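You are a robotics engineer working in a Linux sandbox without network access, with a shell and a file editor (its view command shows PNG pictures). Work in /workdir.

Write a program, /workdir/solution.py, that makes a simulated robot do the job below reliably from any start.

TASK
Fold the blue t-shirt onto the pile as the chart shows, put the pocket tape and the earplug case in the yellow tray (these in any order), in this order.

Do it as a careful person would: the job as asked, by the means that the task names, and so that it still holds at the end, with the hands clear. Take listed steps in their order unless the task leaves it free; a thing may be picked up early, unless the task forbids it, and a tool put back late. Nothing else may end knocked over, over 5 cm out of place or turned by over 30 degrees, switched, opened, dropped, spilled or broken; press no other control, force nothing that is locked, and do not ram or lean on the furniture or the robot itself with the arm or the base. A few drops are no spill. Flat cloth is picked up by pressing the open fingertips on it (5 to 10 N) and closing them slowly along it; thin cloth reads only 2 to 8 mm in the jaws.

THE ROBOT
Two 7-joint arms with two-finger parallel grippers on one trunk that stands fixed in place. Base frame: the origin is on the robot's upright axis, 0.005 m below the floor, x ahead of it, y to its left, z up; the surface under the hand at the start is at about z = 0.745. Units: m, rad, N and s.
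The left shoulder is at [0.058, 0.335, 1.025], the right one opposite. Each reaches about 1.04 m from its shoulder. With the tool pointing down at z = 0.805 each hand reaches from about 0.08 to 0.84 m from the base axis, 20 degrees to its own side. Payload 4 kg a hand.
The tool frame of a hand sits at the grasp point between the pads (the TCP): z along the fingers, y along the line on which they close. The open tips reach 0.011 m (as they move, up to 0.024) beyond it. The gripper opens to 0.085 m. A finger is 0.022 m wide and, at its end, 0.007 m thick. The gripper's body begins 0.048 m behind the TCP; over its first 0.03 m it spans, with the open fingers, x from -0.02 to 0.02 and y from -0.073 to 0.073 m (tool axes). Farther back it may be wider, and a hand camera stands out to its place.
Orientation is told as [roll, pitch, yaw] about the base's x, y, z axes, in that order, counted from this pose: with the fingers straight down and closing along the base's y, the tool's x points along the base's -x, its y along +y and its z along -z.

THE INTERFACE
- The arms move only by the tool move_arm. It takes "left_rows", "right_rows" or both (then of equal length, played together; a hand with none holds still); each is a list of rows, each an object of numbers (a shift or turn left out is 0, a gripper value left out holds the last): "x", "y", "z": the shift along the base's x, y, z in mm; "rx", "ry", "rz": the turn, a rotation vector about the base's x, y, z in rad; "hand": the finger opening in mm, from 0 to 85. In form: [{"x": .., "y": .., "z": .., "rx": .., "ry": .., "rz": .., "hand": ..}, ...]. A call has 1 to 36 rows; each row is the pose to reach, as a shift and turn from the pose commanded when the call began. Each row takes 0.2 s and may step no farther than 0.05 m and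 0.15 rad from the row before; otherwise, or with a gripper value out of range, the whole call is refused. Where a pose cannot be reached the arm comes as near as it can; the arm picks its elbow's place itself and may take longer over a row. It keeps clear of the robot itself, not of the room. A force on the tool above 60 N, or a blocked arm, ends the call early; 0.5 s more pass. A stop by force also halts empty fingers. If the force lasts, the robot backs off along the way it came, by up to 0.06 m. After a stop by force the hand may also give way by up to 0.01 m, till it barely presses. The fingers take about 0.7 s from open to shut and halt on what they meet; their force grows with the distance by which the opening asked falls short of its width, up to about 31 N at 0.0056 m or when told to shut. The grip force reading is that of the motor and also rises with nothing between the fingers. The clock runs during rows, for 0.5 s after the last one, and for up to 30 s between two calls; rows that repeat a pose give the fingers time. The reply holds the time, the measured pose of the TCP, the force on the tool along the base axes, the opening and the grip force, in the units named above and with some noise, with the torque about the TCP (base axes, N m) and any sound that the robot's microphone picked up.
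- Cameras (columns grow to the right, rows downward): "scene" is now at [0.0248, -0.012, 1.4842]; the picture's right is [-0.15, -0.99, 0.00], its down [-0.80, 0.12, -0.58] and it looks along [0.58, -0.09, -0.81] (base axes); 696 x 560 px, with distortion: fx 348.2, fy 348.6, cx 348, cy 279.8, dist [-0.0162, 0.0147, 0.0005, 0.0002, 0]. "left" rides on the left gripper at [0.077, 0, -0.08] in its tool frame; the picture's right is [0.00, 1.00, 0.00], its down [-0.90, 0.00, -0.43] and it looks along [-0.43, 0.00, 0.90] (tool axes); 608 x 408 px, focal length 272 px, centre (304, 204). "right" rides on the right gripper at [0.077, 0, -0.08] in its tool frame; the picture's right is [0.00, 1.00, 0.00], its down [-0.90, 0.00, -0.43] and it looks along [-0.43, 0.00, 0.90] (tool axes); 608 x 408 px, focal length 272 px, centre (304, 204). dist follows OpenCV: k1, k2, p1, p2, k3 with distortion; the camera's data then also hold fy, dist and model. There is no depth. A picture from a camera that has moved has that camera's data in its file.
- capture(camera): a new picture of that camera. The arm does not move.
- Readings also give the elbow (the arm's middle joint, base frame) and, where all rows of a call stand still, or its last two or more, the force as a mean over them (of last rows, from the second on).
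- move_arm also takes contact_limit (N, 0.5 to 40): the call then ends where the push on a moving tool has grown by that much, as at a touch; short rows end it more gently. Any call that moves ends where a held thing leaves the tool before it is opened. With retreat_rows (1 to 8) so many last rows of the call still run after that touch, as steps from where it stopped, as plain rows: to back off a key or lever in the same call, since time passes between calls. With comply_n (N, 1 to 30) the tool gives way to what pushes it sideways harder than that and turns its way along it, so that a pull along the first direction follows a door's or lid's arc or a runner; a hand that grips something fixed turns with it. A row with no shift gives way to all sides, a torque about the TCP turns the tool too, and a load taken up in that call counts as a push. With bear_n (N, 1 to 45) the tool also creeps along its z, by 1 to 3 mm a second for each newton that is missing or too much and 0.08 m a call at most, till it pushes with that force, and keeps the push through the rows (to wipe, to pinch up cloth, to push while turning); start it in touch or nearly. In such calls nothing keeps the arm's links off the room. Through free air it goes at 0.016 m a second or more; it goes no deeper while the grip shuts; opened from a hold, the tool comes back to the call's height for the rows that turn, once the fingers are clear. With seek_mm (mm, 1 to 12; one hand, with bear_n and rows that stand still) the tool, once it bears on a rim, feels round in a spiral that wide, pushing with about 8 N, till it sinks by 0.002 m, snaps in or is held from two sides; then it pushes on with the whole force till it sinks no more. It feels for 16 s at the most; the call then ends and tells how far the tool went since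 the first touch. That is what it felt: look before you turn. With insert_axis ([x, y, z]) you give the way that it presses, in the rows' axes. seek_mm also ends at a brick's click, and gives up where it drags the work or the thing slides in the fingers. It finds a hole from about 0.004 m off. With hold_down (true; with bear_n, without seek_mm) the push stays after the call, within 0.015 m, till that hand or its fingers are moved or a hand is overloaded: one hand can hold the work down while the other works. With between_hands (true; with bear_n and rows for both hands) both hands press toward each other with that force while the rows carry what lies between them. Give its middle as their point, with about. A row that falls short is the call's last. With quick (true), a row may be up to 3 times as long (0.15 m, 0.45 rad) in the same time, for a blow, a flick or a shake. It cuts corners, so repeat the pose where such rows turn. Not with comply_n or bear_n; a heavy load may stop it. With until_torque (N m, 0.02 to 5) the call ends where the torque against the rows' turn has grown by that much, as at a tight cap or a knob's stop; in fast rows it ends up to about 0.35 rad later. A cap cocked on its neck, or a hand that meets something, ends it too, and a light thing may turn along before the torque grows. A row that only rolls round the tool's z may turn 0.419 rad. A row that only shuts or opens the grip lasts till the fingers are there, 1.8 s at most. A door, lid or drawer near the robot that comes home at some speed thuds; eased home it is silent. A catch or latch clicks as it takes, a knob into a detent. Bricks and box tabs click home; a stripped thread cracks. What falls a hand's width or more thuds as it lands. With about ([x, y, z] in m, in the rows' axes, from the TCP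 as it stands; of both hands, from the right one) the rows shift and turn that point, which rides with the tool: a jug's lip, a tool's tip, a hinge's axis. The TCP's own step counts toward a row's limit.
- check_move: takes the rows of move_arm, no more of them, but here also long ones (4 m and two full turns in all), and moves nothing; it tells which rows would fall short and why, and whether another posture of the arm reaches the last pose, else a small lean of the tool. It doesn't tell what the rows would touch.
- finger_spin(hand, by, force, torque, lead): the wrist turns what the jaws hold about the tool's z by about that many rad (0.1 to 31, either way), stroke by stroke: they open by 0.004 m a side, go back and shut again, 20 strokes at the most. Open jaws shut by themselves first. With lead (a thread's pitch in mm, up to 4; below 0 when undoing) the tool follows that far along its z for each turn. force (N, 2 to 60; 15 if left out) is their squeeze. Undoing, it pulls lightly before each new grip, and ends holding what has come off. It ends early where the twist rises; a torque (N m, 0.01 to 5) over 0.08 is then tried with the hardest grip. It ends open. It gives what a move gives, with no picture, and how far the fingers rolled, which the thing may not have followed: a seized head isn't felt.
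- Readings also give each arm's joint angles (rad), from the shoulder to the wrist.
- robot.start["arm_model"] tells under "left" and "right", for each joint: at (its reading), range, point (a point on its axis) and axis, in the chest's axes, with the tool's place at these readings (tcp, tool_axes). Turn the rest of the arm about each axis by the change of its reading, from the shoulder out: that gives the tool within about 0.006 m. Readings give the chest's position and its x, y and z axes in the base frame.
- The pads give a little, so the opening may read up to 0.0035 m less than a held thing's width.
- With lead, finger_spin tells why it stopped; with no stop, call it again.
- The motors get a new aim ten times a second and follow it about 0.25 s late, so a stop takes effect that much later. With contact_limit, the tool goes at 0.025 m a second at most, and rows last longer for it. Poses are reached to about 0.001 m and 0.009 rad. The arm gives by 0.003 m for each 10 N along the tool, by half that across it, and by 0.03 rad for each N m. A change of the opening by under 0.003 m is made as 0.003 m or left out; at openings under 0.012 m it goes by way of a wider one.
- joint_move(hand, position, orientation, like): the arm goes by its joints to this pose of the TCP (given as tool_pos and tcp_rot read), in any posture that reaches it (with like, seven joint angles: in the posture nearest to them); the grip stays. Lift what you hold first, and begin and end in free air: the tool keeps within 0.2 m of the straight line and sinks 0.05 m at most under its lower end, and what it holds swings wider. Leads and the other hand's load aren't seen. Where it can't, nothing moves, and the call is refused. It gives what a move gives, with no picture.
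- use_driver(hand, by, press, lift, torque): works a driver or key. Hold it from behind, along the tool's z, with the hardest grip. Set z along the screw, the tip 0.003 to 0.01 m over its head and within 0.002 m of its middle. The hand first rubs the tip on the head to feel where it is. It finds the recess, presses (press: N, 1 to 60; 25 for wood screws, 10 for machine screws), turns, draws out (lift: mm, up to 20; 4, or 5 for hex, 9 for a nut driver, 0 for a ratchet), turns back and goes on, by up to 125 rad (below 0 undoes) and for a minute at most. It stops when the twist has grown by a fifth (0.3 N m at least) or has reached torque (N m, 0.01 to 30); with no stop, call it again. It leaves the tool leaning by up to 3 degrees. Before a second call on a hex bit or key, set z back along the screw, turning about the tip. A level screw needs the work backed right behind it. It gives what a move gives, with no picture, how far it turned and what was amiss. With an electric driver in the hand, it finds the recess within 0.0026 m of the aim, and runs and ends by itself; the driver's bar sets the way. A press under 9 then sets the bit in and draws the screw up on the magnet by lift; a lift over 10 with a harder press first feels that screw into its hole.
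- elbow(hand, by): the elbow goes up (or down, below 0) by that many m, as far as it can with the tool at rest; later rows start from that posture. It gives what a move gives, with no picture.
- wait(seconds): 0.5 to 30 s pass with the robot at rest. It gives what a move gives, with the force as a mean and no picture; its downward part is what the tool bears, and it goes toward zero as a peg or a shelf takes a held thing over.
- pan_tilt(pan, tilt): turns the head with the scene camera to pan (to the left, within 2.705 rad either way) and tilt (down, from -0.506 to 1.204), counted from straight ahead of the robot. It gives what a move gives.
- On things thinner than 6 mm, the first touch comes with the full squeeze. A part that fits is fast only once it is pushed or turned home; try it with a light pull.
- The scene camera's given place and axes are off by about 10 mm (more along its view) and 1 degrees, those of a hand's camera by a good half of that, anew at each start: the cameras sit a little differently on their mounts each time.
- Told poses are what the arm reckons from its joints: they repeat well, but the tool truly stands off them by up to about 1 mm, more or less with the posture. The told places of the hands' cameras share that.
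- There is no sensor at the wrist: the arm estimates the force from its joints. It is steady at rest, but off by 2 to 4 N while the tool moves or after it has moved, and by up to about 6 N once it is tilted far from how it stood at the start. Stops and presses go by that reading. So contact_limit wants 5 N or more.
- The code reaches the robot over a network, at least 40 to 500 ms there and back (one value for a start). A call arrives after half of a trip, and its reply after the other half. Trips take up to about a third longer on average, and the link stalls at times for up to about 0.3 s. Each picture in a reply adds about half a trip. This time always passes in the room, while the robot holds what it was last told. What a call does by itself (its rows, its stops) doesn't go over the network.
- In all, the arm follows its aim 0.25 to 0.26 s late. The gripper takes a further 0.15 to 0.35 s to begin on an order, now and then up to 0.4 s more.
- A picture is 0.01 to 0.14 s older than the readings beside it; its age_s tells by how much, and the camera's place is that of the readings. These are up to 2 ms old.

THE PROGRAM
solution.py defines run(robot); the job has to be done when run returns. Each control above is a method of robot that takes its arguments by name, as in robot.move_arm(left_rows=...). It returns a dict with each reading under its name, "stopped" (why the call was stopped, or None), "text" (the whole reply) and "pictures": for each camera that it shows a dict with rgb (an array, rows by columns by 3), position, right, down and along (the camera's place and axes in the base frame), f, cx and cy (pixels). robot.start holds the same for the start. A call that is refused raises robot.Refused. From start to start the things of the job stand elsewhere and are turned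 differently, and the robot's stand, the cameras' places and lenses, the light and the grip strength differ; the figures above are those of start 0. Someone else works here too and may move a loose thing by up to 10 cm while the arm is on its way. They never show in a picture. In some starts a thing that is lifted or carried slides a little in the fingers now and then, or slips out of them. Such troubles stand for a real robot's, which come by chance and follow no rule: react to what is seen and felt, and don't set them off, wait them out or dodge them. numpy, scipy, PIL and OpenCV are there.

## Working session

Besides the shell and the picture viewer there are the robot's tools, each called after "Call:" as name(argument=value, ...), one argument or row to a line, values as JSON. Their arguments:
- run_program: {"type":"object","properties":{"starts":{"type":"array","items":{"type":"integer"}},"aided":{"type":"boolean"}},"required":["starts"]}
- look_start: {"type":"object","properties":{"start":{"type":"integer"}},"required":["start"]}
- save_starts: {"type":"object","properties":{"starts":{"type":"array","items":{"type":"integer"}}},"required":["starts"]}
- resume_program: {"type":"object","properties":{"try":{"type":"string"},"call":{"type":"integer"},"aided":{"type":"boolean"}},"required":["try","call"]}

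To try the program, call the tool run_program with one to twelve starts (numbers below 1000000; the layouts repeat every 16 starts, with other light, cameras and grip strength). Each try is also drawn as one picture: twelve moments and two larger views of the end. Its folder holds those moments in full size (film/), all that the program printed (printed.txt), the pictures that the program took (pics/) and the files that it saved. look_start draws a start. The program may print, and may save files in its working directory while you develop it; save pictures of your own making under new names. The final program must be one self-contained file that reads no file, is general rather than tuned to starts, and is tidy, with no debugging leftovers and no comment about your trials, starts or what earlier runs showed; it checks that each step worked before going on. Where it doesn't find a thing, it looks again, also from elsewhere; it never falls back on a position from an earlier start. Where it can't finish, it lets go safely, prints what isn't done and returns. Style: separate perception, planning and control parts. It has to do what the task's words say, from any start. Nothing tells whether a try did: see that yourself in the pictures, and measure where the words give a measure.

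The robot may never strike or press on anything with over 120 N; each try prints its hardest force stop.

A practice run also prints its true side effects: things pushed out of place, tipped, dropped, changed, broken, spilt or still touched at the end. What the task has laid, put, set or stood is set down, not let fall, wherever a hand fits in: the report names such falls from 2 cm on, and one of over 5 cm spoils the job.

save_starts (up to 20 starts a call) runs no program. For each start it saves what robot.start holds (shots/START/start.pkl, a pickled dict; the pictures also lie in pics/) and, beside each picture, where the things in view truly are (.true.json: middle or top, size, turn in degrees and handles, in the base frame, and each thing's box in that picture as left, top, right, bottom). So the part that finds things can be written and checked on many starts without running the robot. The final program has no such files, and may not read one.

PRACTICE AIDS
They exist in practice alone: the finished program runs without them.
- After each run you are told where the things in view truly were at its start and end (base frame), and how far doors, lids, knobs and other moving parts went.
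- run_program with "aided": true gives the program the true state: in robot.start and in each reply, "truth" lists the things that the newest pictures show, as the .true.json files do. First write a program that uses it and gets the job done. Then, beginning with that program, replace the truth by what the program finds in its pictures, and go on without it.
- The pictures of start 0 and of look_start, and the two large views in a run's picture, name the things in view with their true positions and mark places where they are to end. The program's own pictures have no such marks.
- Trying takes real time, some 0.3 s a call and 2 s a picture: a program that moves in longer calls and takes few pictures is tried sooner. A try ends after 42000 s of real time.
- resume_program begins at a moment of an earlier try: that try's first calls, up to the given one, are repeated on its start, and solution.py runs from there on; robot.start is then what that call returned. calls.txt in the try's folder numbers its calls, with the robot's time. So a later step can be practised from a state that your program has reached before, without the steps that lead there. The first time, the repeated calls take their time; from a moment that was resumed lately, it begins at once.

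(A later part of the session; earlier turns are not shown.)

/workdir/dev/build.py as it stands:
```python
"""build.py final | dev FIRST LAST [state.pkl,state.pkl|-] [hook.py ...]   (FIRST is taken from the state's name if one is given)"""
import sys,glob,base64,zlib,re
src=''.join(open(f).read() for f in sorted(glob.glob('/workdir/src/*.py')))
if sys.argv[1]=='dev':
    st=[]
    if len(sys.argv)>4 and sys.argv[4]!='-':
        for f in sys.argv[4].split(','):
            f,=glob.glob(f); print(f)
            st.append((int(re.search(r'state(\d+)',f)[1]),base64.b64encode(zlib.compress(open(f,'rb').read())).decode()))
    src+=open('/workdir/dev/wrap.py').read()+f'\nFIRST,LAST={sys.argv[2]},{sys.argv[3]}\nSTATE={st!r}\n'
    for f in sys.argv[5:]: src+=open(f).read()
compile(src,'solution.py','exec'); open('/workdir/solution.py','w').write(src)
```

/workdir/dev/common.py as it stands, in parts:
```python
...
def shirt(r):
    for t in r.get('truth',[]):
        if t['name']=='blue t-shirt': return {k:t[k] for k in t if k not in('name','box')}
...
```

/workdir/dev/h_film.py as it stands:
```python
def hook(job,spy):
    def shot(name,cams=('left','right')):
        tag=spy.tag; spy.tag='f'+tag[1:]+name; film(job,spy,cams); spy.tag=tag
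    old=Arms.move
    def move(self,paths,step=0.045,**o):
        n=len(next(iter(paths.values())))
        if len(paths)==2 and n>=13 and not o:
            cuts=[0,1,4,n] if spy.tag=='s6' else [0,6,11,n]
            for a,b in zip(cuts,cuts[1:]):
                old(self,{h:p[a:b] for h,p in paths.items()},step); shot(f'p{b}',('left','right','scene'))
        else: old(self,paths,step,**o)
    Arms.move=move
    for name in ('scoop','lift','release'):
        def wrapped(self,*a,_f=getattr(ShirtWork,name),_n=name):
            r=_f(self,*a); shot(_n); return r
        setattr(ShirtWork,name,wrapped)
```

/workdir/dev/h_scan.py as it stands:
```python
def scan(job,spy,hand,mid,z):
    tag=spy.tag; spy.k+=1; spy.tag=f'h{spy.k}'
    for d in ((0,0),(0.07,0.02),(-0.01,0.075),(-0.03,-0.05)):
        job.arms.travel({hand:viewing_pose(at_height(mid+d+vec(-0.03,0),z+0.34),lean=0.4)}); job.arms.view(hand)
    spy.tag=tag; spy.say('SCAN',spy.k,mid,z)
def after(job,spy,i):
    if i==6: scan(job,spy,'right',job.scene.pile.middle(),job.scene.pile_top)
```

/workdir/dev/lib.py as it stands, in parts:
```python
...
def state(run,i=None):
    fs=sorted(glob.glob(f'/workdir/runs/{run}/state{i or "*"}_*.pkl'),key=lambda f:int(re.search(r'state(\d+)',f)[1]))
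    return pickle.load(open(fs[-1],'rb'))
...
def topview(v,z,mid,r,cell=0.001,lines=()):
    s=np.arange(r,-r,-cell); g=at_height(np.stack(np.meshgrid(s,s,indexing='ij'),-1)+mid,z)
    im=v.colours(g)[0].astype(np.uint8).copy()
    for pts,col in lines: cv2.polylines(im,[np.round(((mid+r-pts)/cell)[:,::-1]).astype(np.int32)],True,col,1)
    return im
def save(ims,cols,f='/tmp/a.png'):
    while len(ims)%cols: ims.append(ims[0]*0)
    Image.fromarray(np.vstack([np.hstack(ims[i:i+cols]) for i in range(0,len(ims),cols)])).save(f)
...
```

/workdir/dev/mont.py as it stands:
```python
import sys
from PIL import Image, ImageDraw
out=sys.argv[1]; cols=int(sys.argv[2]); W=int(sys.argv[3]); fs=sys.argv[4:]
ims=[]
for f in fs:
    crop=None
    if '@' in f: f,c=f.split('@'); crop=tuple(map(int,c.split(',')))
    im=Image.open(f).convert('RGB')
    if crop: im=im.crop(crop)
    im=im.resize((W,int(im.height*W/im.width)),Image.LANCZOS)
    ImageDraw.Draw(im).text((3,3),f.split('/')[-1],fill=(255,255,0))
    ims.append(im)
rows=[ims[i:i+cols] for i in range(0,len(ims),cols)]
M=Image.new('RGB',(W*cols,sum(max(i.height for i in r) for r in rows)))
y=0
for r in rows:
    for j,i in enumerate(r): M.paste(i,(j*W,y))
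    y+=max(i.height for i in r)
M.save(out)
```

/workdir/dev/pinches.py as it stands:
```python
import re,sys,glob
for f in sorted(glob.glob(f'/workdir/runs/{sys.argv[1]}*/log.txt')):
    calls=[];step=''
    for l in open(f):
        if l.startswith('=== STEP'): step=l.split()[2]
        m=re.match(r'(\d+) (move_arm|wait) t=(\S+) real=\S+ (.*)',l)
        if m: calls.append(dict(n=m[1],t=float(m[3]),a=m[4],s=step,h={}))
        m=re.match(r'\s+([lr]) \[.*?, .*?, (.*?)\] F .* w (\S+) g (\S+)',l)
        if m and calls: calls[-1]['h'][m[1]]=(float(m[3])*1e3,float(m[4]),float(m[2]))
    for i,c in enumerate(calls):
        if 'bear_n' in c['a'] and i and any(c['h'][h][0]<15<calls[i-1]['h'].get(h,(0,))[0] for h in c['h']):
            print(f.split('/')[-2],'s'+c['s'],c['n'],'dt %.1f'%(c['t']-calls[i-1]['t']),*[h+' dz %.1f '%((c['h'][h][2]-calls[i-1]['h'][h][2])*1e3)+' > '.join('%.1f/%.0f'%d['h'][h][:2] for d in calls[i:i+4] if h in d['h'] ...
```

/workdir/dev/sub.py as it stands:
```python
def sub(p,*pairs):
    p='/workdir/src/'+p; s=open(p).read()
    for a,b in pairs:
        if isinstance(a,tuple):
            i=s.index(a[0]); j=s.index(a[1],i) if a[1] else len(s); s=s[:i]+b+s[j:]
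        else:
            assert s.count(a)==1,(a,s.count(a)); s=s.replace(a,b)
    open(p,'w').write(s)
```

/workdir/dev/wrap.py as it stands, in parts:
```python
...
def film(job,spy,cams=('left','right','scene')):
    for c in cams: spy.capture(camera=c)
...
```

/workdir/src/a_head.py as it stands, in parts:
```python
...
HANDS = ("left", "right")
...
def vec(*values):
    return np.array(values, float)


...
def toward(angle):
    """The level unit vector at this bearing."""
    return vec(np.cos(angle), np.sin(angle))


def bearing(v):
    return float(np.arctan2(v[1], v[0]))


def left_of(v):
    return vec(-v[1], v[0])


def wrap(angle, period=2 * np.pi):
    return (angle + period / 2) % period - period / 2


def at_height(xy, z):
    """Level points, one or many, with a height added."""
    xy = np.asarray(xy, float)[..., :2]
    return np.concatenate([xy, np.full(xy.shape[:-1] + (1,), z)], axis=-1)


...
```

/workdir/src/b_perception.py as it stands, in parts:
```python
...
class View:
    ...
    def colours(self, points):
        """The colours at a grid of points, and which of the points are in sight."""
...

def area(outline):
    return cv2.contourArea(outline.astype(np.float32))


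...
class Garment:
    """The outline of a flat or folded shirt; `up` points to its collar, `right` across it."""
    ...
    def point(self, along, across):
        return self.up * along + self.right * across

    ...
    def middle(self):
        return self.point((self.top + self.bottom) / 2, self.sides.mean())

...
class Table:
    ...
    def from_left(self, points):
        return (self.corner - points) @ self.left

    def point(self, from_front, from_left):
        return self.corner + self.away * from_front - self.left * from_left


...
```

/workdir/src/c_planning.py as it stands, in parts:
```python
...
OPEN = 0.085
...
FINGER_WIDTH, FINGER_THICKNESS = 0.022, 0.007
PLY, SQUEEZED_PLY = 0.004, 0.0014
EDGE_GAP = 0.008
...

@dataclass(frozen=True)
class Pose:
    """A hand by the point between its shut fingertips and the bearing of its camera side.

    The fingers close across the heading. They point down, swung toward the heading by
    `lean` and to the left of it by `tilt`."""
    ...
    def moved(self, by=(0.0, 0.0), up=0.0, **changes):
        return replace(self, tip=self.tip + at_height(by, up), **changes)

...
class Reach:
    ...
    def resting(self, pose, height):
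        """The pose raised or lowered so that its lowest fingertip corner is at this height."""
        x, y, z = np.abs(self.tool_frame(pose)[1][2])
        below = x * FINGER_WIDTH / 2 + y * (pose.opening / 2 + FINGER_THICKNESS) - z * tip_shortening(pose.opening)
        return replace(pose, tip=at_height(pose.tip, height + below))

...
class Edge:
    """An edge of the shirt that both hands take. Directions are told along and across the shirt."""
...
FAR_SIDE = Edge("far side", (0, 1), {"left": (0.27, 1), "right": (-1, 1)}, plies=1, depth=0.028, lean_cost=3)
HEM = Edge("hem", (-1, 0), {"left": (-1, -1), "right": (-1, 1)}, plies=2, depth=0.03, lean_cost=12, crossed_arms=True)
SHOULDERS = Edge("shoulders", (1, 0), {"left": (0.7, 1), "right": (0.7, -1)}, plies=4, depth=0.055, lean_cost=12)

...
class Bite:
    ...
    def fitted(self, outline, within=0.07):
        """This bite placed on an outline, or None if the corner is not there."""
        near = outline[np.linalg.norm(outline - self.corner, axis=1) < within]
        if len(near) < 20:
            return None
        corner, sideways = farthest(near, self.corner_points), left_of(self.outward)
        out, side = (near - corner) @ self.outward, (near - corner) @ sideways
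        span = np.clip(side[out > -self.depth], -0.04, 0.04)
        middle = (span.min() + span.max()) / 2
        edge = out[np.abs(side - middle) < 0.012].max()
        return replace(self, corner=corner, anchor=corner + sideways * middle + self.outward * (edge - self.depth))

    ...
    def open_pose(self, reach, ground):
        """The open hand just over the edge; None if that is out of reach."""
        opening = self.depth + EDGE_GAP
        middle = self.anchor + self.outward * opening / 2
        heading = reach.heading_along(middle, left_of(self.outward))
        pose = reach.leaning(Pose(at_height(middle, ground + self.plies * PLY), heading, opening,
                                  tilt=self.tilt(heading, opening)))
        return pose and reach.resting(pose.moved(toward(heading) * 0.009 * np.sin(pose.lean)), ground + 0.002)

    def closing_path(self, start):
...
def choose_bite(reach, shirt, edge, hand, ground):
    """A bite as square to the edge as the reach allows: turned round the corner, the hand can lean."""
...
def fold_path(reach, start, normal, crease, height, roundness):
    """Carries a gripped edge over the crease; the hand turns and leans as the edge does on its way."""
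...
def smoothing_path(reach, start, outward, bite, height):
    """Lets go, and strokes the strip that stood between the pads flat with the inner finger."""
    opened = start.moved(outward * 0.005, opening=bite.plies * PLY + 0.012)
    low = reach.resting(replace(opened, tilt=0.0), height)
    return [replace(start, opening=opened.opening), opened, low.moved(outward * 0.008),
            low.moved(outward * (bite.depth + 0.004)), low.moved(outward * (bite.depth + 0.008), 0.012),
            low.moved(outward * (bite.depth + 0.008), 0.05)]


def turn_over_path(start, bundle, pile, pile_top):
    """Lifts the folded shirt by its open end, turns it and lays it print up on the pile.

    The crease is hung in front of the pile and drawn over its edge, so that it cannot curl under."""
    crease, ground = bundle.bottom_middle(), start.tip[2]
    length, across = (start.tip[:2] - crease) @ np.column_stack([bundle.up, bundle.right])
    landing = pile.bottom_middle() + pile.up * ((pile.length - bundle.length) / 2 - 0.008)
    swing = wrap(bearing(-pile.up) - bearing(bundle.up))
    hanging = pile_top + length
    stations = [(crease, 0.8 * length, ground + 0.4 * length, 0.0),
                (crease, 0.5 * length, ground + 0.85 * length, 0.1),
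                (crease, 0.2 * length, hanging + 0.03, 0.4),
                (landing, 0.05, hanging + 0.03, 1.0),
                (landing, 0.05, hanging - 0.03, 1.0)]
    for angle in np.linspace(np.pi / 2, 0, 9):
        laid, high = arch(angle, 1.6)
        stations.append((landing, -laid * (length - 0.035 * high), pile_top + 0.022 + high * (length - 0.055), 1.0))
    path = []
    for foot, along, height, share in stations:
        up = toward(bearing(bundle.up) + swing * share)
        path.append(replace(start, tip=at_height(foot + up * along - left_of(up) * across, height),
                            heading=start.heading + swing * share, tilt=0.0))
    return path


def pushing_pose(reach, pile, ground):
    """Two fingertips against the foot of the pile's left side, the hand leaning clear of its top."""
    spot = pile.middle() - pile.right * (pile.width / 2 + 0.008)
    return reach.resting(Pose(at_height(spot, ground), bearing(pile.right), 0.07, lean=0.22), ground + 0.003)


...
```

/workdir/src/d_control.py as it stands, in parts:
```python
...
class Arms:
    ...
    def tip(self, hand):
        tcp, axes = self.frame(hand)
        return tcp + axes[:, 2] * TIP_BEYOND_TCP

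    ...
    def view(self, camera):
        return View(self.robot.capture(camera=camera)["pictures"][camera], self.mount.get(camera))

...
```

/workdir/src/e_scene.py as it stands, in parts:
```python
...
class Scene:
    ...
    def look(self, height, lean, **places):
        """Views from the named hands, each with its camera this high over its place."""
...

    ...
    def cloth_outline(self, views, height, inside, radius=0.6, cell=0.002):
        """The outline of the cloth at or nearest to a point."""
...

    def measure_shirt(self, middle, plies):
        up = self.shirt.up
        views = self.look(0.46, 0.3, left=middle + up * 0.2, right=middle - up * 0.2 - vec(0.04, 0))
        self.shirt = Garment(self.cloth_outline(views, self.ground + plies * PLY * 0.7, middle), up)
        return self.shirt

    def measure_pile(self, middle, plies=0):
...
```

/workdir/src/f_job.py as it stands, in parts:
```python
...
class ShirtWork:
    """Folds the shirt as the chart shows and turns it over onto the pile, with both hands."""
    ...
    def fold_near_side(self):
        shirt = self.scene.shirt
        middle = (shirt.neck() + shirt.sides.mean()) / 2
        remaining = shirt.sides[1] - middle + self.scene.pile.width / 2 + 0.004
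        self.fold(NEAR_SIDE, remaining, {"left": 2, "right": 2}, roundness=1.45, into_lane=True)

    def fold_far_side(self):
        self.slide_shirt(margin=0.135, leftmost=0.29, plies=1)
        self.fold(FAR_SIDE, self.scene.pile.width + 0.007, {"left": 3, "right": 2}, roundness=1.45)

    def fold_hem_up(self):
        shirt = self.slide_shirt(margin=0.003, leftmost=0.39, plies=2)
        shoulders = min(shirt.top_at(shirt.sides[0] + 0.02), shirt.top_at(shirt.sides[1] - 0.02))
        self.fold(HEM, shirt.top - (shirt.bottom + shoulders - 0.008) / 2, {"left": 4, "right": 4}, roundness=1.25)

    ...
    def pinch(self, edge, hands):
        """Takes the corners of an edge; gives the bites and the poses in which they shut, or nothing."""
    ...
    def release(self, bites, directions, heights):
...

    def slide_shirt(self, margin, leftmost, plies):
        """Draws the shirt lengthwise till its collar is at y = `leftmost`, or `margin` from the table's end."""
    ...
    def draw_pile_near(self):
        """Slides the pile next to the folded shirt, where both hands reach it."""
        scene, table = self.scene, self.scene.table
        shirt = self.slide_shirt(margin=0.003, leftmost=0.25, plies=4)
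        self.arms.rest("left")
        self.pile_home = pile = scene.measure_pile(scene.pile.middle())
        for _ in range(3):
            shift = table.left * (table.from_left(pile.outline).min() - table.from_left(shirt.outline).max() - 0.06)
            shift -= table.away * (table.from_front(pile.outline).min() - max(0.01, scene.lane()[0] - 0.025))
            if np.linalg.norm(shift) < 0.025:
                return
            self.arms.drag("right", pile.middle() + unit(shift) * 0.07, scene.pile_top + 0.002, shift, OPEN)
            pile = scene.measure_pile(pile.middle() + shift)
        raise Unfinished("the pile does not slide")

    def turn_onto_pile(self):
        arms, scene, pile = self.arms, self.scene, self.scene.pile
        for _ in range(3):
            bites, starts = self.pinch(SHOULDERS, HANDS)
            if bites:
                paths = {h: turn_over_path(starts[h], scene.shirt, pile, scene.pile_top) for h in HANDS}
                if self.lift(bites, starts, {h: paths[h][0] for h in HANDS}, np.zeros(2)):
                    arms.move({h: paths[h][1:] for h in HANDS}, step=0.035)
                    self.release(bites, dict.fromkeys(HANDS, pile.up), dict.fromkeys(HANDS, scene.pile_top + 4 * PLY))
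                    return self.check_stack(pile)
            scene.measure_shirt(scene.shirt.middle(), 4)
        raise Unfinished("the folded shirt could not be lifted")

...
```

View /tmp/a.png

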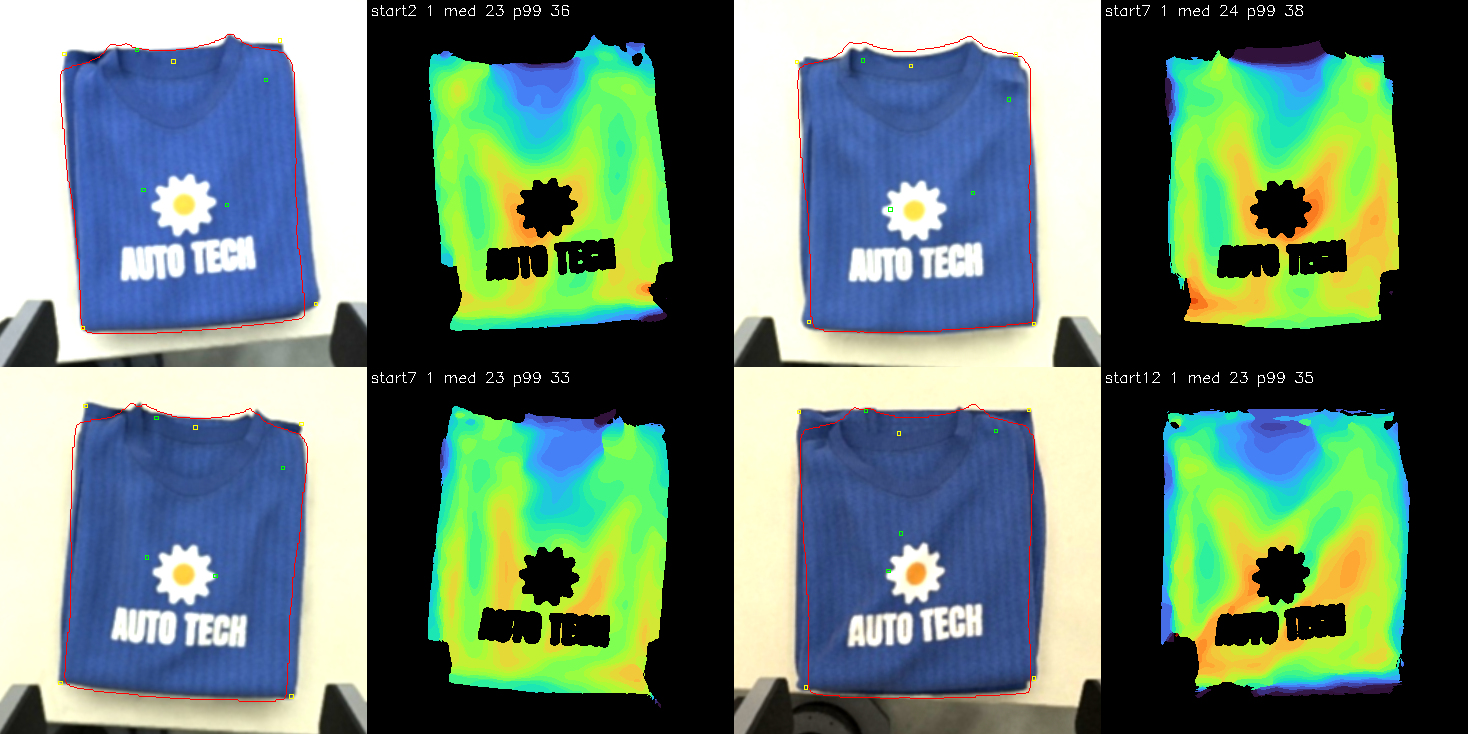

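```bash
cd /workdir && cp -r src old/src_v2 && cat > /tmp/e.py <<'E'
exec(open('/workdir/dev/sub.py').read())
sub('c_planning.py',(('SHOULDERS = Edge(','\n\n\n@dataclass(frozen=True)\nclass Bite'),'''CREASE = Edge("crease", (-1, 0), {"left": (-1, 1), "right": (-1, -1)}, plies=4, depth=0.05, lean_cost=12)'''),
('''    low = reach.resting(replace(opened, tilt=0.0), height)
''','''    low = reach.resting(replace(opened, tilt=0.0), height)
'''),
(('def turn_over_path(','def pushing_pose'),'''def turn_over_path(reach, start, bundle, pile, pile_top):
    """Lifts the folded shirt by its crease, turns it and trails it over the pile, collar last and print up."""
    collar, ground = bundle.point(bundle.top, bundle.sides.mean()), start.tip[2]
    length, across = (start.tip[:2] - collar) @ np.column_stack([-bundle.up, bundle.right])
    landing = pile.middle() + pile.up * bundle.length / 2
    swing = wrap(bearing(-pile.up) - bearing(bundle.up))
    trailing = -np.sign(start.tilt)
    stations = [(collar, -0.85 * length, ground + 0.4 * length, 0.0, 0.0),
                (collar, -0.6 * length, ground + 0.85 * length, 0.05, 0.0),
                (collar, -0.4 * length, pile_top + length + 0.03, 0.3, 0.0),
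                (landing, -0.08, pile_top + length + 0.03, 1.0, 0.0),
                (landing, -0.08, ground + length, 1.0, 0.0),
                (landing, 0.4 * length, pile_top + 0.5 * length, 1.0, 0.3),
                (landing, 0.85 * length, pile_top + 0.2 * length, 1.0, 0.6),
                (landing, length, pile_top, 1.0, 0.7)]
    path = []
    for foot, along, height, share, tilt in stations:
        up = toward(bearing(bundle.up) + swing * share)
        path.append(replace(start, tip=at_height(foot + up * along - left_of(up) * across, height),
                            heading=start.heading + swing * share, tilt=trailing * tilt))
    return path[:-1] + [reach.resting(path[-1], pile_top + 0.014)]


def withdrawing_path(reach, start, outward, bite, height):
    """Lets go with a tilted hand and draws the lower finger out from under the cloth."""
    opened = reach.resting(replace(start, opening=0.036), height)
    clear = opened.moved(outward * (bite.depth + 0.02), 0.005)
    return [replace(start, opening=0.02), opened, opened, clear, clear.moved(up=0.05)]


'''))
sub('f_job.py',('''        shirt = self.slide_shirt(margin=0.003, leftmost=0.25, plies=4)
''',''),('table.from_left(shirt.outline).max() - 0.06)','table.from_left(scene.shirt.outline).max() - 0.11)'),
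('self.pinch(SHOULDERS, HANDS)','self.pinch(CREASE, HANDS)'),
('turn_over_path(starts[h],','turn_over_path(arms.reach[h], starts[h],'),
('''                    self.release(bites, dict.fromkeys(HANDS, pile.up), dict.fromkeys(HANDS, scene.pile_top + 4 * PLY))
''','''                    arms.move({h: withdrawing_path(arms.reach[h], arms.pose[h], -pile.up, bite, scene.pile_top + 0.008)
                               for h, bite in bites.items()}, step=0.02)
'''))
sub('e_scene.py',(('        up = self.shirt.up\n','        return self.shirt\n'),'''        """Measures the shirt from above, and also from farther out if it reaches out of sight."""
        up, height, views = self.shirt.up, self.ground + plies * PLY * 0.7, []
        for lean in (0.3, 0.7):
            views += self.look(0.46, lean, left=middle + up * 0.2, right=middle - up * 0.2 - vec(0.04, 0))
            self.shirt = Garment(self.cloth_outline(views, height, middle), up)
            if in_sight(views, self.shirt.outline + vec(0.01, 0), height):
                break
'''))
sub('b_perception.py',('def area(outline):','''def in_sight(views, points, height):
    """Whether each of the points shows in at least one of the views."""
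    return np.any([view.colours(at_height(points[None], height))[1] for view in views], axis=0).all()


def area(outline):'''))
E
python3 /tmp/e.py; sed -i 's/if len(paths)==2 and n>=13 and not o:/if len(paths)==2 and (n>=13 or n==7 and spy.tag=="s6") and not o:/; s/cuts=\[0,1,4,n\]/cuts=[0,3,5,n]/' dev/h_film.py; python3 dev/build.py dev 0 7 'runs/018_start12/state5_*' dev/h_film.py dev/h_scan.py
```

```text
runs/018_start12/state5_call129.pkl
```

Call:
resume_program(
  try="018_start12",
  call=129,
  aided=true,
)

```text
start 12: the program ran to its end; ended at 329 s after 47 calls; force stops 0; side effects: ww tray was pushed out of place; ww pile was pushed out of place; ww tee is still touched; picture: runs/021_start12/film.png
truly, at the start (base frame, m): blue t-shirt middle [0.762, -0.294, 0.747], its own corners (two of the hem, then the upper outer ends) [[0.992, -0.673, 0.747], [0.495, -0.649, 0.747], [0.41, -0.094, 0.747], [1.133, -0.13, 0.746]], the middle of its top edge [0.778, 0.019, 0.747], 100% lying open; pocket tape middle [0.456, 0.038, 0.758], turned -86.0 degrees; yellow tray top [0.589, 0.14, 0.749], turned -93.0 degrees; earplug case middle [0.491, 0.26, 0.755], turned -162.0 degrees; yellow tray middle [0.589, 0.14, 0.76], turned -93.0 degrees
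truly, at the end (base frame, m): blue t-shirt middle [0.548, -0.261, 0.798], its own corners (two of the hem, then the upper outer ends) [[0.708, -0.165, 0.789], [0.701, -0.393, 0.787], [0.646, -0.317, 0.799], [0.621, -0.217, 0.8]], the middle of its top edge [0.722, -0.264, 0.786], 29% lying open; pocket tape middle [0.733, 0.245, 0.758], turned -93.0 degrees; yellow tray top [0.88, 0.257, 0.749], turned -93.0 degrees; earplug case middle [0.735, 0.307, 0.755], turned -93.0 degrees; folded t-shirt middle [0.552, -0.252, 0.774], turned -88.0 degrees; folded t-shirt middle [0.569, -0.255, 0.754], turned -90.0 degrees
FAILED in turn_onto_pile Unfinished('a move fell short (out of reach)')
real 535
```

```bash
cd /workdir; python3 dev/pinches.py 021; python3 dev/stack.py 021; cp /tmp/a.png /tmp/b.png; R=runs/021_start12; python3 dev/mont.py /tmp/a.png 4 390 $R/v*_f6{scoop,p3,p5,p7}_{left,right}.jpg $(for f in $R/v*_f6p*_scene.jpg; do echo $f@150,130,500,380; done)
```

```text
021_start12 s6 26 dt 3.3 l dz 4.5 9.9/22 > 8.5/19 > 8.5/18 > 8.5/18 | r dz 3.7 9.9/22 > 8.8/19 > 8.8/19 > 8.8/19 |Traceback (most recent call last):
  File "/workdir/dev/stack.py", line 20, in <module>
    save(ims,4)
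    ~~~~^^^^^^^
  File "<string>", line 21, in save
    return _nx.concatenate(arrs, 0, dtype=dtype, casting=casting)
           ~~~~~~~~~~~~~~~^^^^^^^^^^^^^^^^^^^^^^^^^^^^^^^^^^^^^^^
ValueError: need at least one array to concatenate
Traceback (most recent call last):
  File "/workdir/dev/mont.py", line 8, in <module>
    im=Image.open(f).convert('RGB')
       ~~~~~~~~~~^^^
FileNotFoundError: [Errno 2] No such file or directory: 'runs/021_start12/v*_f6p7_left.jpg'
```

View /tmp/a.png

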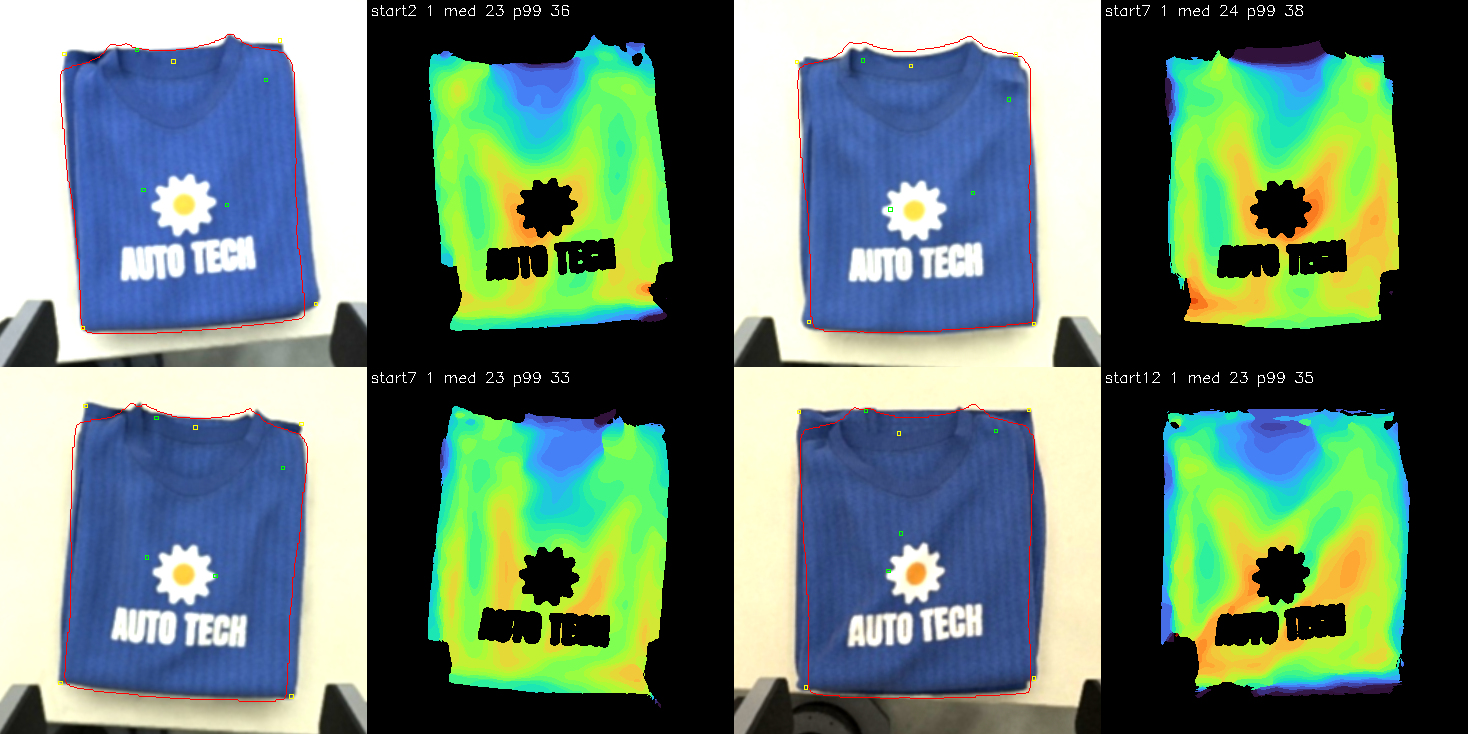

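View /tmp/b.png

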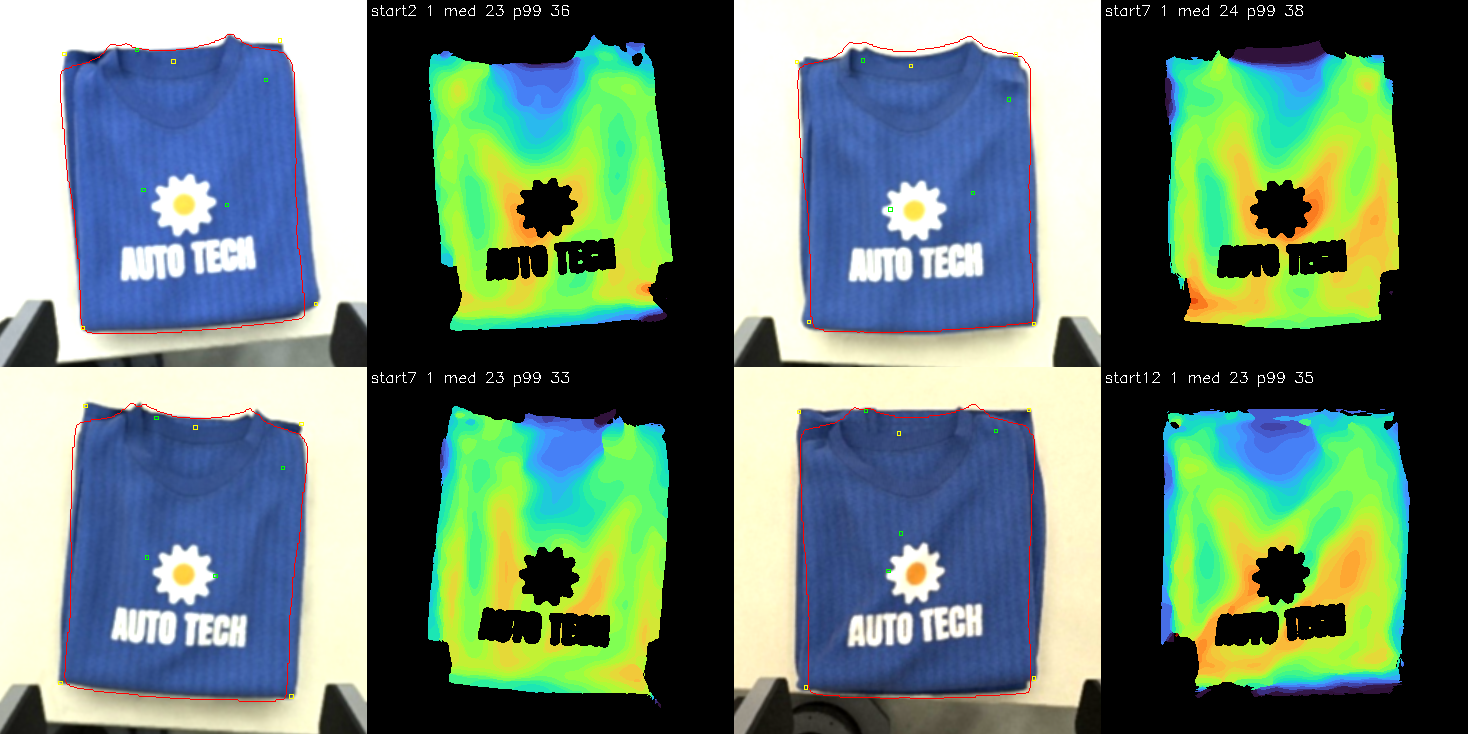

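```bash
cd /workdir; R=runs/021_start12; grep -B9 Traceback $R/log.txt | cut -c1-420; grep "true blue" $R/log.txt | tail -1;  python3 dev/mont.py /tmp/a.png 3 420 $R/v*_f6p{3,5}_{left,right,scene}.jpg $(ls $R/v*_s6_*.jpg | tail -3)
```

```text
40 move_arm t=324.6 real=459 {'left_rows': 9, 'right_rows': 9}
      l [0.59, -0.1347, 0.9589] F [0.1, -1.6, -2.1] w 0.0075 g 16.7 q [ 0.7  0.9 -0.3  0.8  0.5  1.3 -2.6]
      r [0.6005, -0.3808, 0.9565] F [-0.7, 2.1, 0.3] w 0.0075 g 17.1 q [-0.8  0.8 -1.2  1.6  0.9  1.1  1. ]
41 capture left
42 capture right
43 capture scene
44 move_arm t=327.9 real=521 {'left_rows': 7, 'right_rows': 7} left hand out of reach, approached as far as the arm can: row 7 (row 7: the arm would meet the robot's body; short by 0.023 m and 0.035 rad)
      l [0.4152, -0.142, 0.8364] F [0.7, -1.4, -1.5] w 0.0075 g 16.5 q [ 1.6  0.9  0.7  1.6  0.3  0.5 -3. ]
      r [0.4163, -0.3906, 0.8242] F [1.5, 2.0, 0.5] w 0.0082 g 16.9 q [-1.2  0.7 -1.1  2.4  1.8  0.3  0.2]
Traceback (most recent call last):
```

View /tmp/a.png

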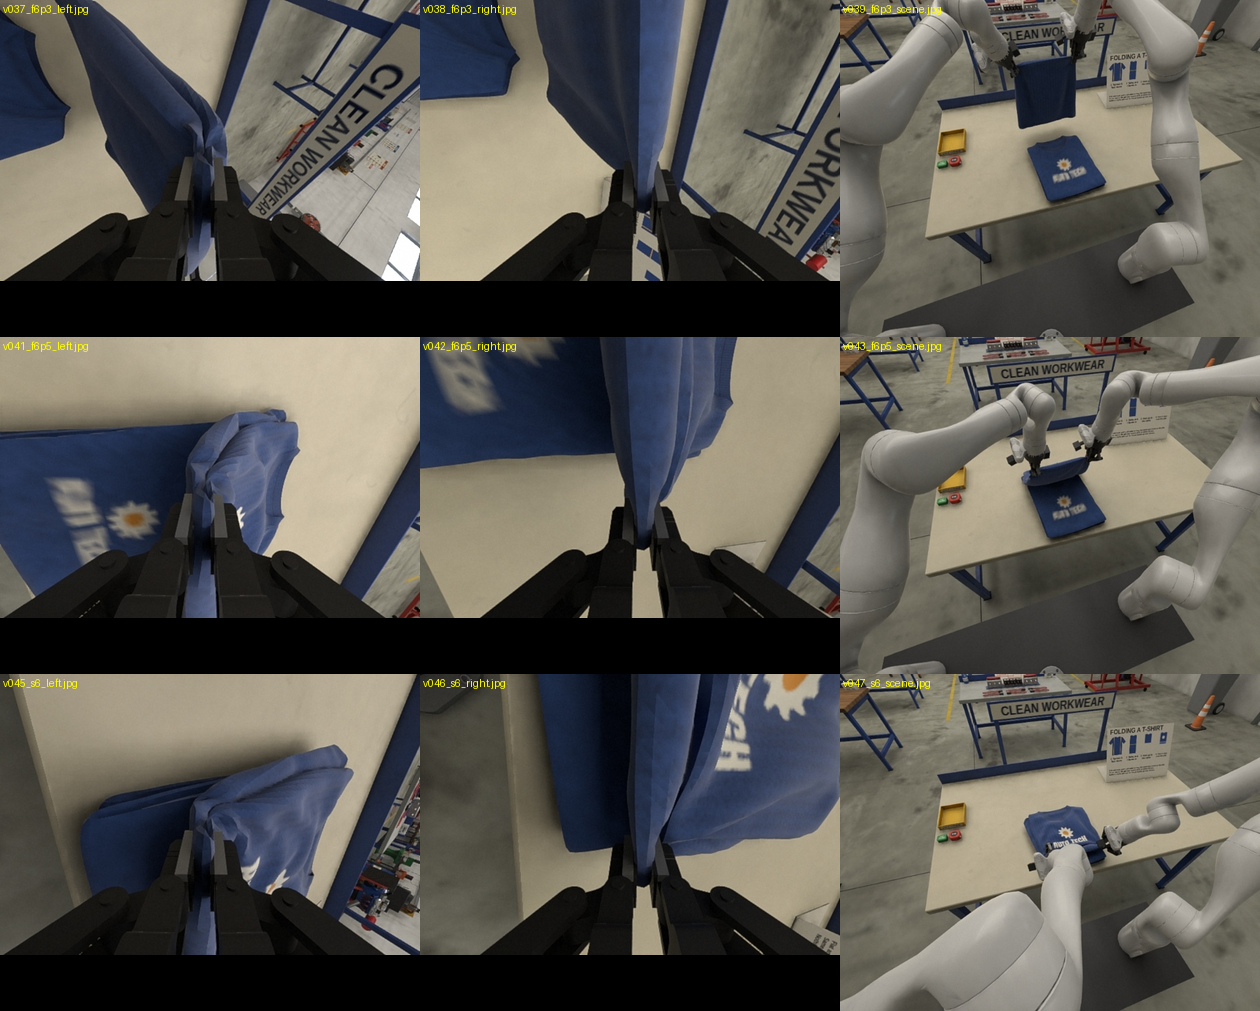

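```bash
cd /workdir; cat > /tmp/t.py <<'E'
exec(open('/workdir/dev/lib.py').read())
run='019_start7'; j=state(run,7); s=j.scene; pile=state(run,6).scene.pile; ims=[]
for tag,z in (('s5',0),('s6',0.025)):
    f=sorted(glob.glob(f'runs/{run}/v*_{tag}_right.jpg'))[-1]; v=view(run,int(f.split('/v')[-1][:3]),j); v.rgb=np.clip((v.rgb-15)*1.8,0,255)
    ims.append(topview(v,s.pile_top+z,pile.middle(),0.2,0.0008))
im=Image.open('runs/019_start7/v026_f3p6_left.jpg').crop((290,0,450,160)).resize((500,500),Image.LANCZOS); ims.append(np.array(im))
save(ims,3)
E
python3 /tmp/t.py; grep -h "seen shirt" runs/019_start7/log.txt runs/020_start12/log.txt; ls pics | head; sed -n '/STEP 7/,/STEP 8/p' runs/018_start7/log.txt | grep -v "true [bpey]" | cut -c1-200
```

```text
  seen shirt: middle [ 0.531 -0.09 ] dir 88.4 L 0.686 W 0.271 neckoff 0.004
  seen shirt: middle [0.549 0.222] dir 90.3 L 0.339 W 0.280 neckoff 0.002
  seen shirt: middle [0.548 0.088] dir 88.0 L 0.344 W 0.280 neckoff -0.002
  seen shirt: middle [0.548 0.088] dir 88.0 L 0.344 W 0.280 neckoff -0.002
  seen shirt: middle [0.553 0.082] dir 90.6 L 0.346 W 0.293 neckoff 0.014
  seen shirt: middle [0.553 0.082] dir 90.6 L 0.346 W 0.293 neckoff 0.014
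=== STEP 7 push_pile_back
189 move_arm t=433.6 real=3099 {'left_rows': 2}
      l [0.3899, 0.5294, 1.0683] F [0.0, -0.8, -0.3] w 0.0848 g 0.0 q [-1.4  0.5 -1.4  1.6  0.5  1.5  0. ]
190 move_arm t=436.1 real=3101 {'right_rows': 4}
      r [0.419, -0.3255, 1.1354] F [1.6, 1.8, 0.3] w 0.0852 g 0.1 q [-1.7  0.4 -2.2  1.8  0.5  1.2 -0.5]
191 capture right
192 move_arm t=440.9 real=3105 {'right_rows': 14}
      r [0.5048, -0.1415, 0.8735] F [2.2, 1.7, 1.4] w 0.0704 g 0.1 q [-2.1 -0.9 -2.1  1.5 -0.6  1.2 -1.5]
193 joint_move t=447.5 real=3110 {'hand': 'right'}
      r [0.5047, -0.141, 0.8733] F [1.3, 2.9, -0.1] w 0.0704 g 0.1 q [ 0.1  0.8 -0.8  1.5  0.7  1.3 -2.6]
194 move_arm t=449.1 real=3111 {'right_rows': 4}
      r [0.5051, -0.1411, 0.7597] F [-0.5, -0.1, 1.3] w 0.0704 g 0.0 q [ 0.1  1.  -0.7  1.6  0.9  1.  -2.7]
195 move_arm t=457.0 real=3222 {'right_rows': 31}
      r [0.4668, -0.6771, 0.7592] F [3.6, 1.5, 0.2] w 0.0704 g 0.2 q [-1.   0.9 -0.6  1.7  1.   0.8 -1.7]
196 move_arm t=458.0 real=3227 {'right_rows': 1}
      r [0.4629, -0.6474, 0.764] F [0.0, 0.1, -0.3] w 0.0704 g 0.0 q [-0.9  0.9 -0.6  1.8  1.   0.7 -1.8]
197 move_arm t=462.0 real=3230 {'right_rows': 15}
      r [0.391, -0.8267, 1.1355] F [0.6, 1.8, 0.8] w 0.0852 g 0.0 q [-1.6  0.9 -1.5  0.8  0.7  1.6  0.6]
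198 joint_move t=464.7 real=3232 {'hand': 'right'}
      r [0.3907, -0.826, 1.1351] F [0.0, 2.9, -1.0] w 0.0852 g 0.2 q [-1.5  0.7 -0.8  0.8  0.2  1.5  0.9]
199 capture right
  seen shirt: middle [0.541 0.09 ] dir 87.0 L 0.351 W 0.273 neckoff 0.004
  seen pile: middle [ 0.484 -0.832] dir 5.4 L 0.344 W 0.281 neckoff -0.031
  ground 0.738900983992952 0.777600347998759 Table(corner=array([0.306, 0.407]), away=array([ 0.999, -0.048]), left=array([0.048, 0.999]))
  true folded t-shirtTrue {'centre': [0.487, -0.828, 0.768], 'size': [0.286, 0.372, 0.02], 'yaw': -84.0, 'tilt': 0, 'foot_top_z': [0.758, 0.778]}
  true folded t-shirtFalse {'centre': [0.503, -0.823, 0.748], 'size': [0.286, 0.372, 0.02], 'yaw': -85.0, 'tilt': 0, 'foot_top_z': [0.735, 0.76]}
  true folding chart {'centre': [0.857, -0.874, 0.871], 'size': [0.42, 0.193, 0.265], 'yaw': -89.0, 'tilt': 0, 'foot_top_z': [0.739, 1.004]}
=== STEP 8 fill_tray
```

View /tmp/a.png

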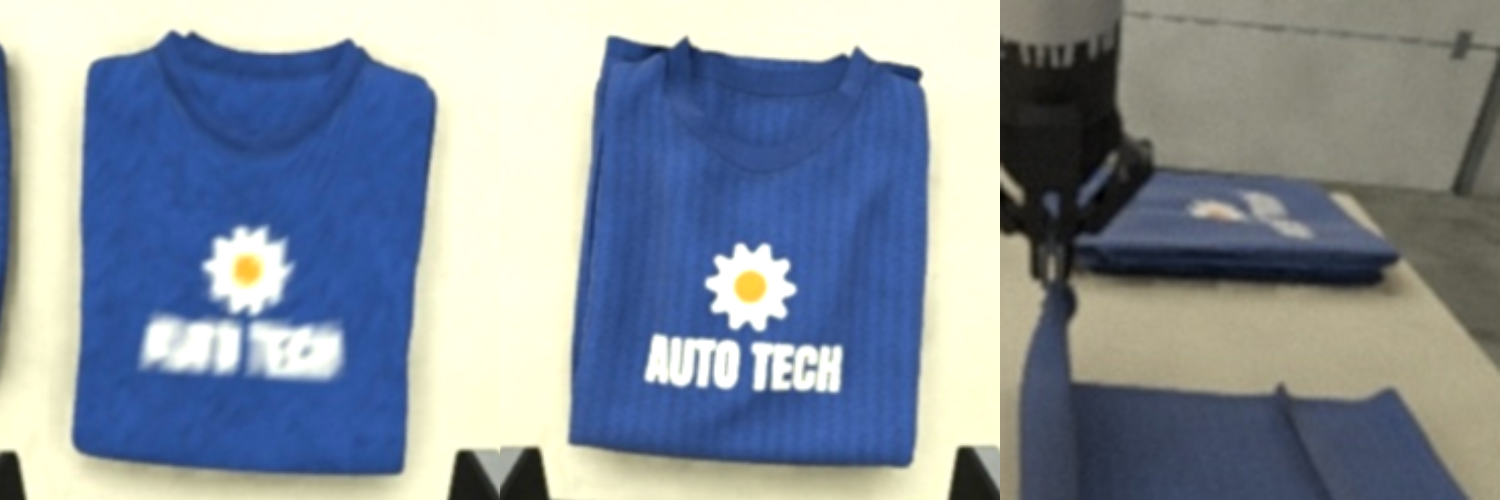

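```bash
cd /workdir; cat dev/h_x.py | head -50; cp src/e_scene.py /tmp/e_scene.py; cp src/b_perception.py /tmp/b_perception.py; cp old/src_v2/c_planning.py old/src_v2/f_job.py src/; ls runs/019_start7/state*
```

```text
def hook(job,spy):
    old=Arms.move
    def move(self,paths,step=0.045,**o):
        n=len(next(iter(paths.values())))
        if len(paths)==2 and n>=14 and not o:
            cuts=[0,2,5,9,12,n]
            for a,b in zip(cuts,cuts[1:]):
                old(self,{h:p[a:b] for h,p in paths.items()},step); film(job,spy,('scene',))
        else: old(self,paths,step,**o)
    Arms.move=move
    def pre():
        s=vec(0,-0.10); job.drag('right',job.pile.middle()+vec(0,-0.07),job.pile_top,s); job.pile=job.measure_pile(job.pile.middle()+s)
        job.centre_bundle()
    def post():
        scan(job,spy,'right',job.pile.middle(),job.pile_top)
        try: side_view(job,spy)
        except Unfinished as e: print('side',e); job.arms.travel({'left':job.rest_pose('left')},job.pile_top+0.1)
    st=job.steps(); st[7]=pre; st[9:9]=[post]
    job.steps=lambda:st
    job.__class__.__getstate__=lambda s:{k:v for k,v in s.__dict__.items() if k!='steps'}
runs/019_start7/state4_call43.pkl
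runs/019_start7/state5_call86.pkl
runs/019_start7/state6_call112.pkl
runs/019_start7/state7_call157.pkl
```

```bash
cd /workdir && cat > /tmp/e.py <<'E'
exec(open('/workdir/dev/sub.py').read())
sub('c_planning.py',('plies=4, depth=0.055','plies=4, depth=0.075'),
('''        span = np.clip(side[out > -self.depth], -0.04, 0.04)
''','''        stretch = FINGER_WIDTH + 0.007 * self.plies
        span = np.clip(side[out > -self.depth], -stretch, stretch)
'''),
('opening = self.depth + EDGE_GAP','opening = min(OPEN, self.depth + EDGE_GAP)'),
('''        return pose and reach.resting(pose.moved(toward(heading) * 0.009 * np.sin(pose.lean)), ground + 0.002)
''','''        if pose is None:
            return None
        to_heel = toward(heading) * np.clip(0.025 * pose.lean, -0.009, 0.009)
        return reach.resting(pose.moved(to_heel), ground + 0.002)
'''))
sub('f_job.py',('shoulders - 0.008) / 2','shoulders - 0.028) / 2'),('self.scene.pile.width + 0.007','self.scene.pile.width + 0.004'),('self.scene.pile.width / 2 + 0.004','self.scene.pile.width / 2'))
E
python3 /tmp/e.py
cat > dev/h_film.py <<'E'
def hook(job,spy):
    def shot(name,cams=('left','right')):
        tag=spy.tag; spy.tag='f'+tag[1:]+name; film(job,spy,cams); spy.tag=tag
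    scoop,release=ShirtWork.scoop,ShirtWork.release
    def s(self,*a):
        r=scoop(self,*a); shot('scoop'); return r
    def rel(self,*a):
        if spy.tag=='s6': shot('land')
        return release(self,*a)
    ShirtWork.scoop,ShirtWork.release=s,rel
E
cat > /tmp/t.py <<'E'
exec(open('/workdir/dev/lib.py').read())
for run in ('018_start2','018_start3','018_start7','018_start12'):
    j=state(run,3); s=j.scene
    ns=[int(f.split('/v')[-1][:3]) for f in sorted(glob.glob(f'runs/{run}/v*_s3_*.jpg'))]
    vs=[view(run,n,j) for n in ns[:2]]; sh=Garment(s.cloth_outline(vs,s.ground+0.003,vec(0.6,-0.1)),vec(0,1))
    vs2=[view(run,n,j) for n in ns[-2:]]; sh2=Garment(s.cloth_outline(vs2,s.ground+0.003,vec(0.55,-0.1)),vec(0,1))
    flat=state(run,1).scene.shirt
    o=sh.point((flat.outline@flat.up-flat.top+sh.top)[:,None],(flat.outline@flat.right-flat.sides[1]+sh.sides[1])[:,None])
    sh.outline=o; r=j.arms.reach['left']; b=choose_bite(r,sh,FAR_SIDE,'left',s.ground); p=b.open_pose(r,s.ground)
    print(run,in_sight(vs,s.cloth_outline(vs,s.ground+0.003,vec(0.6,-0.1))+vec(0.01,0),s.ground+0.003),in_sight(vs2,sh2.outline+vec(0.01,0),s.ground+0.003),b.corner,np.degrees(bearing(b.outward)-bearing(sh.right)).round(),p.lean.round(2),max(q.lean for q in fold_path(r,p,sh.right,sh.sides[0]+0.27,0.76,1.45)))
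    s=state(run,6).scene
    for h in HANDS:
        b=choose_bite(j.arms.reach[h],s.shirt,SHOULDERS,h,s.ground); print('   ',b.corner,b.anchor,np.degrees(bearing(b.outward)-bearing(s.shirt.up)).round(),b.open_pose(j.arms.reach[h],s.ground).lean.round(2))
E
python3 /tmp/t.py
```

```text
018_start2 False True [0.856 0.151] 35.0 0.44 1.0508652381980157
    [0.599 0.248] [0.585 0.192] 0.0 0.0
    [0.346 0.216] [0.374 0.16 ] 0.0 0.0
018_start3 False True [0.876 0.076] 40.0 0.54 1.2381317007977333
    [0.601 0.242] [0.583 0.187] 0.0 0.0
    [0.342 0.209] [0.371 0.153] 0.0 0.0
018_start7 False True [0.905 0.072] 50.0 0.62 1.492664625997166
    [0.667 0.234] [0.643 0.181] 0.0 0.0
    [0.419 0.242] [0.437 0.181] 0.0 0.0
018_start12 False True [0.921 0.03 ] 55.0 0.66 1.6199310885968823
    [0.688 0.229] [0.666 0.176] 0.0 0.0
    [0.434 0.24 ] [0.451 0.174] 0.0 0.0
```

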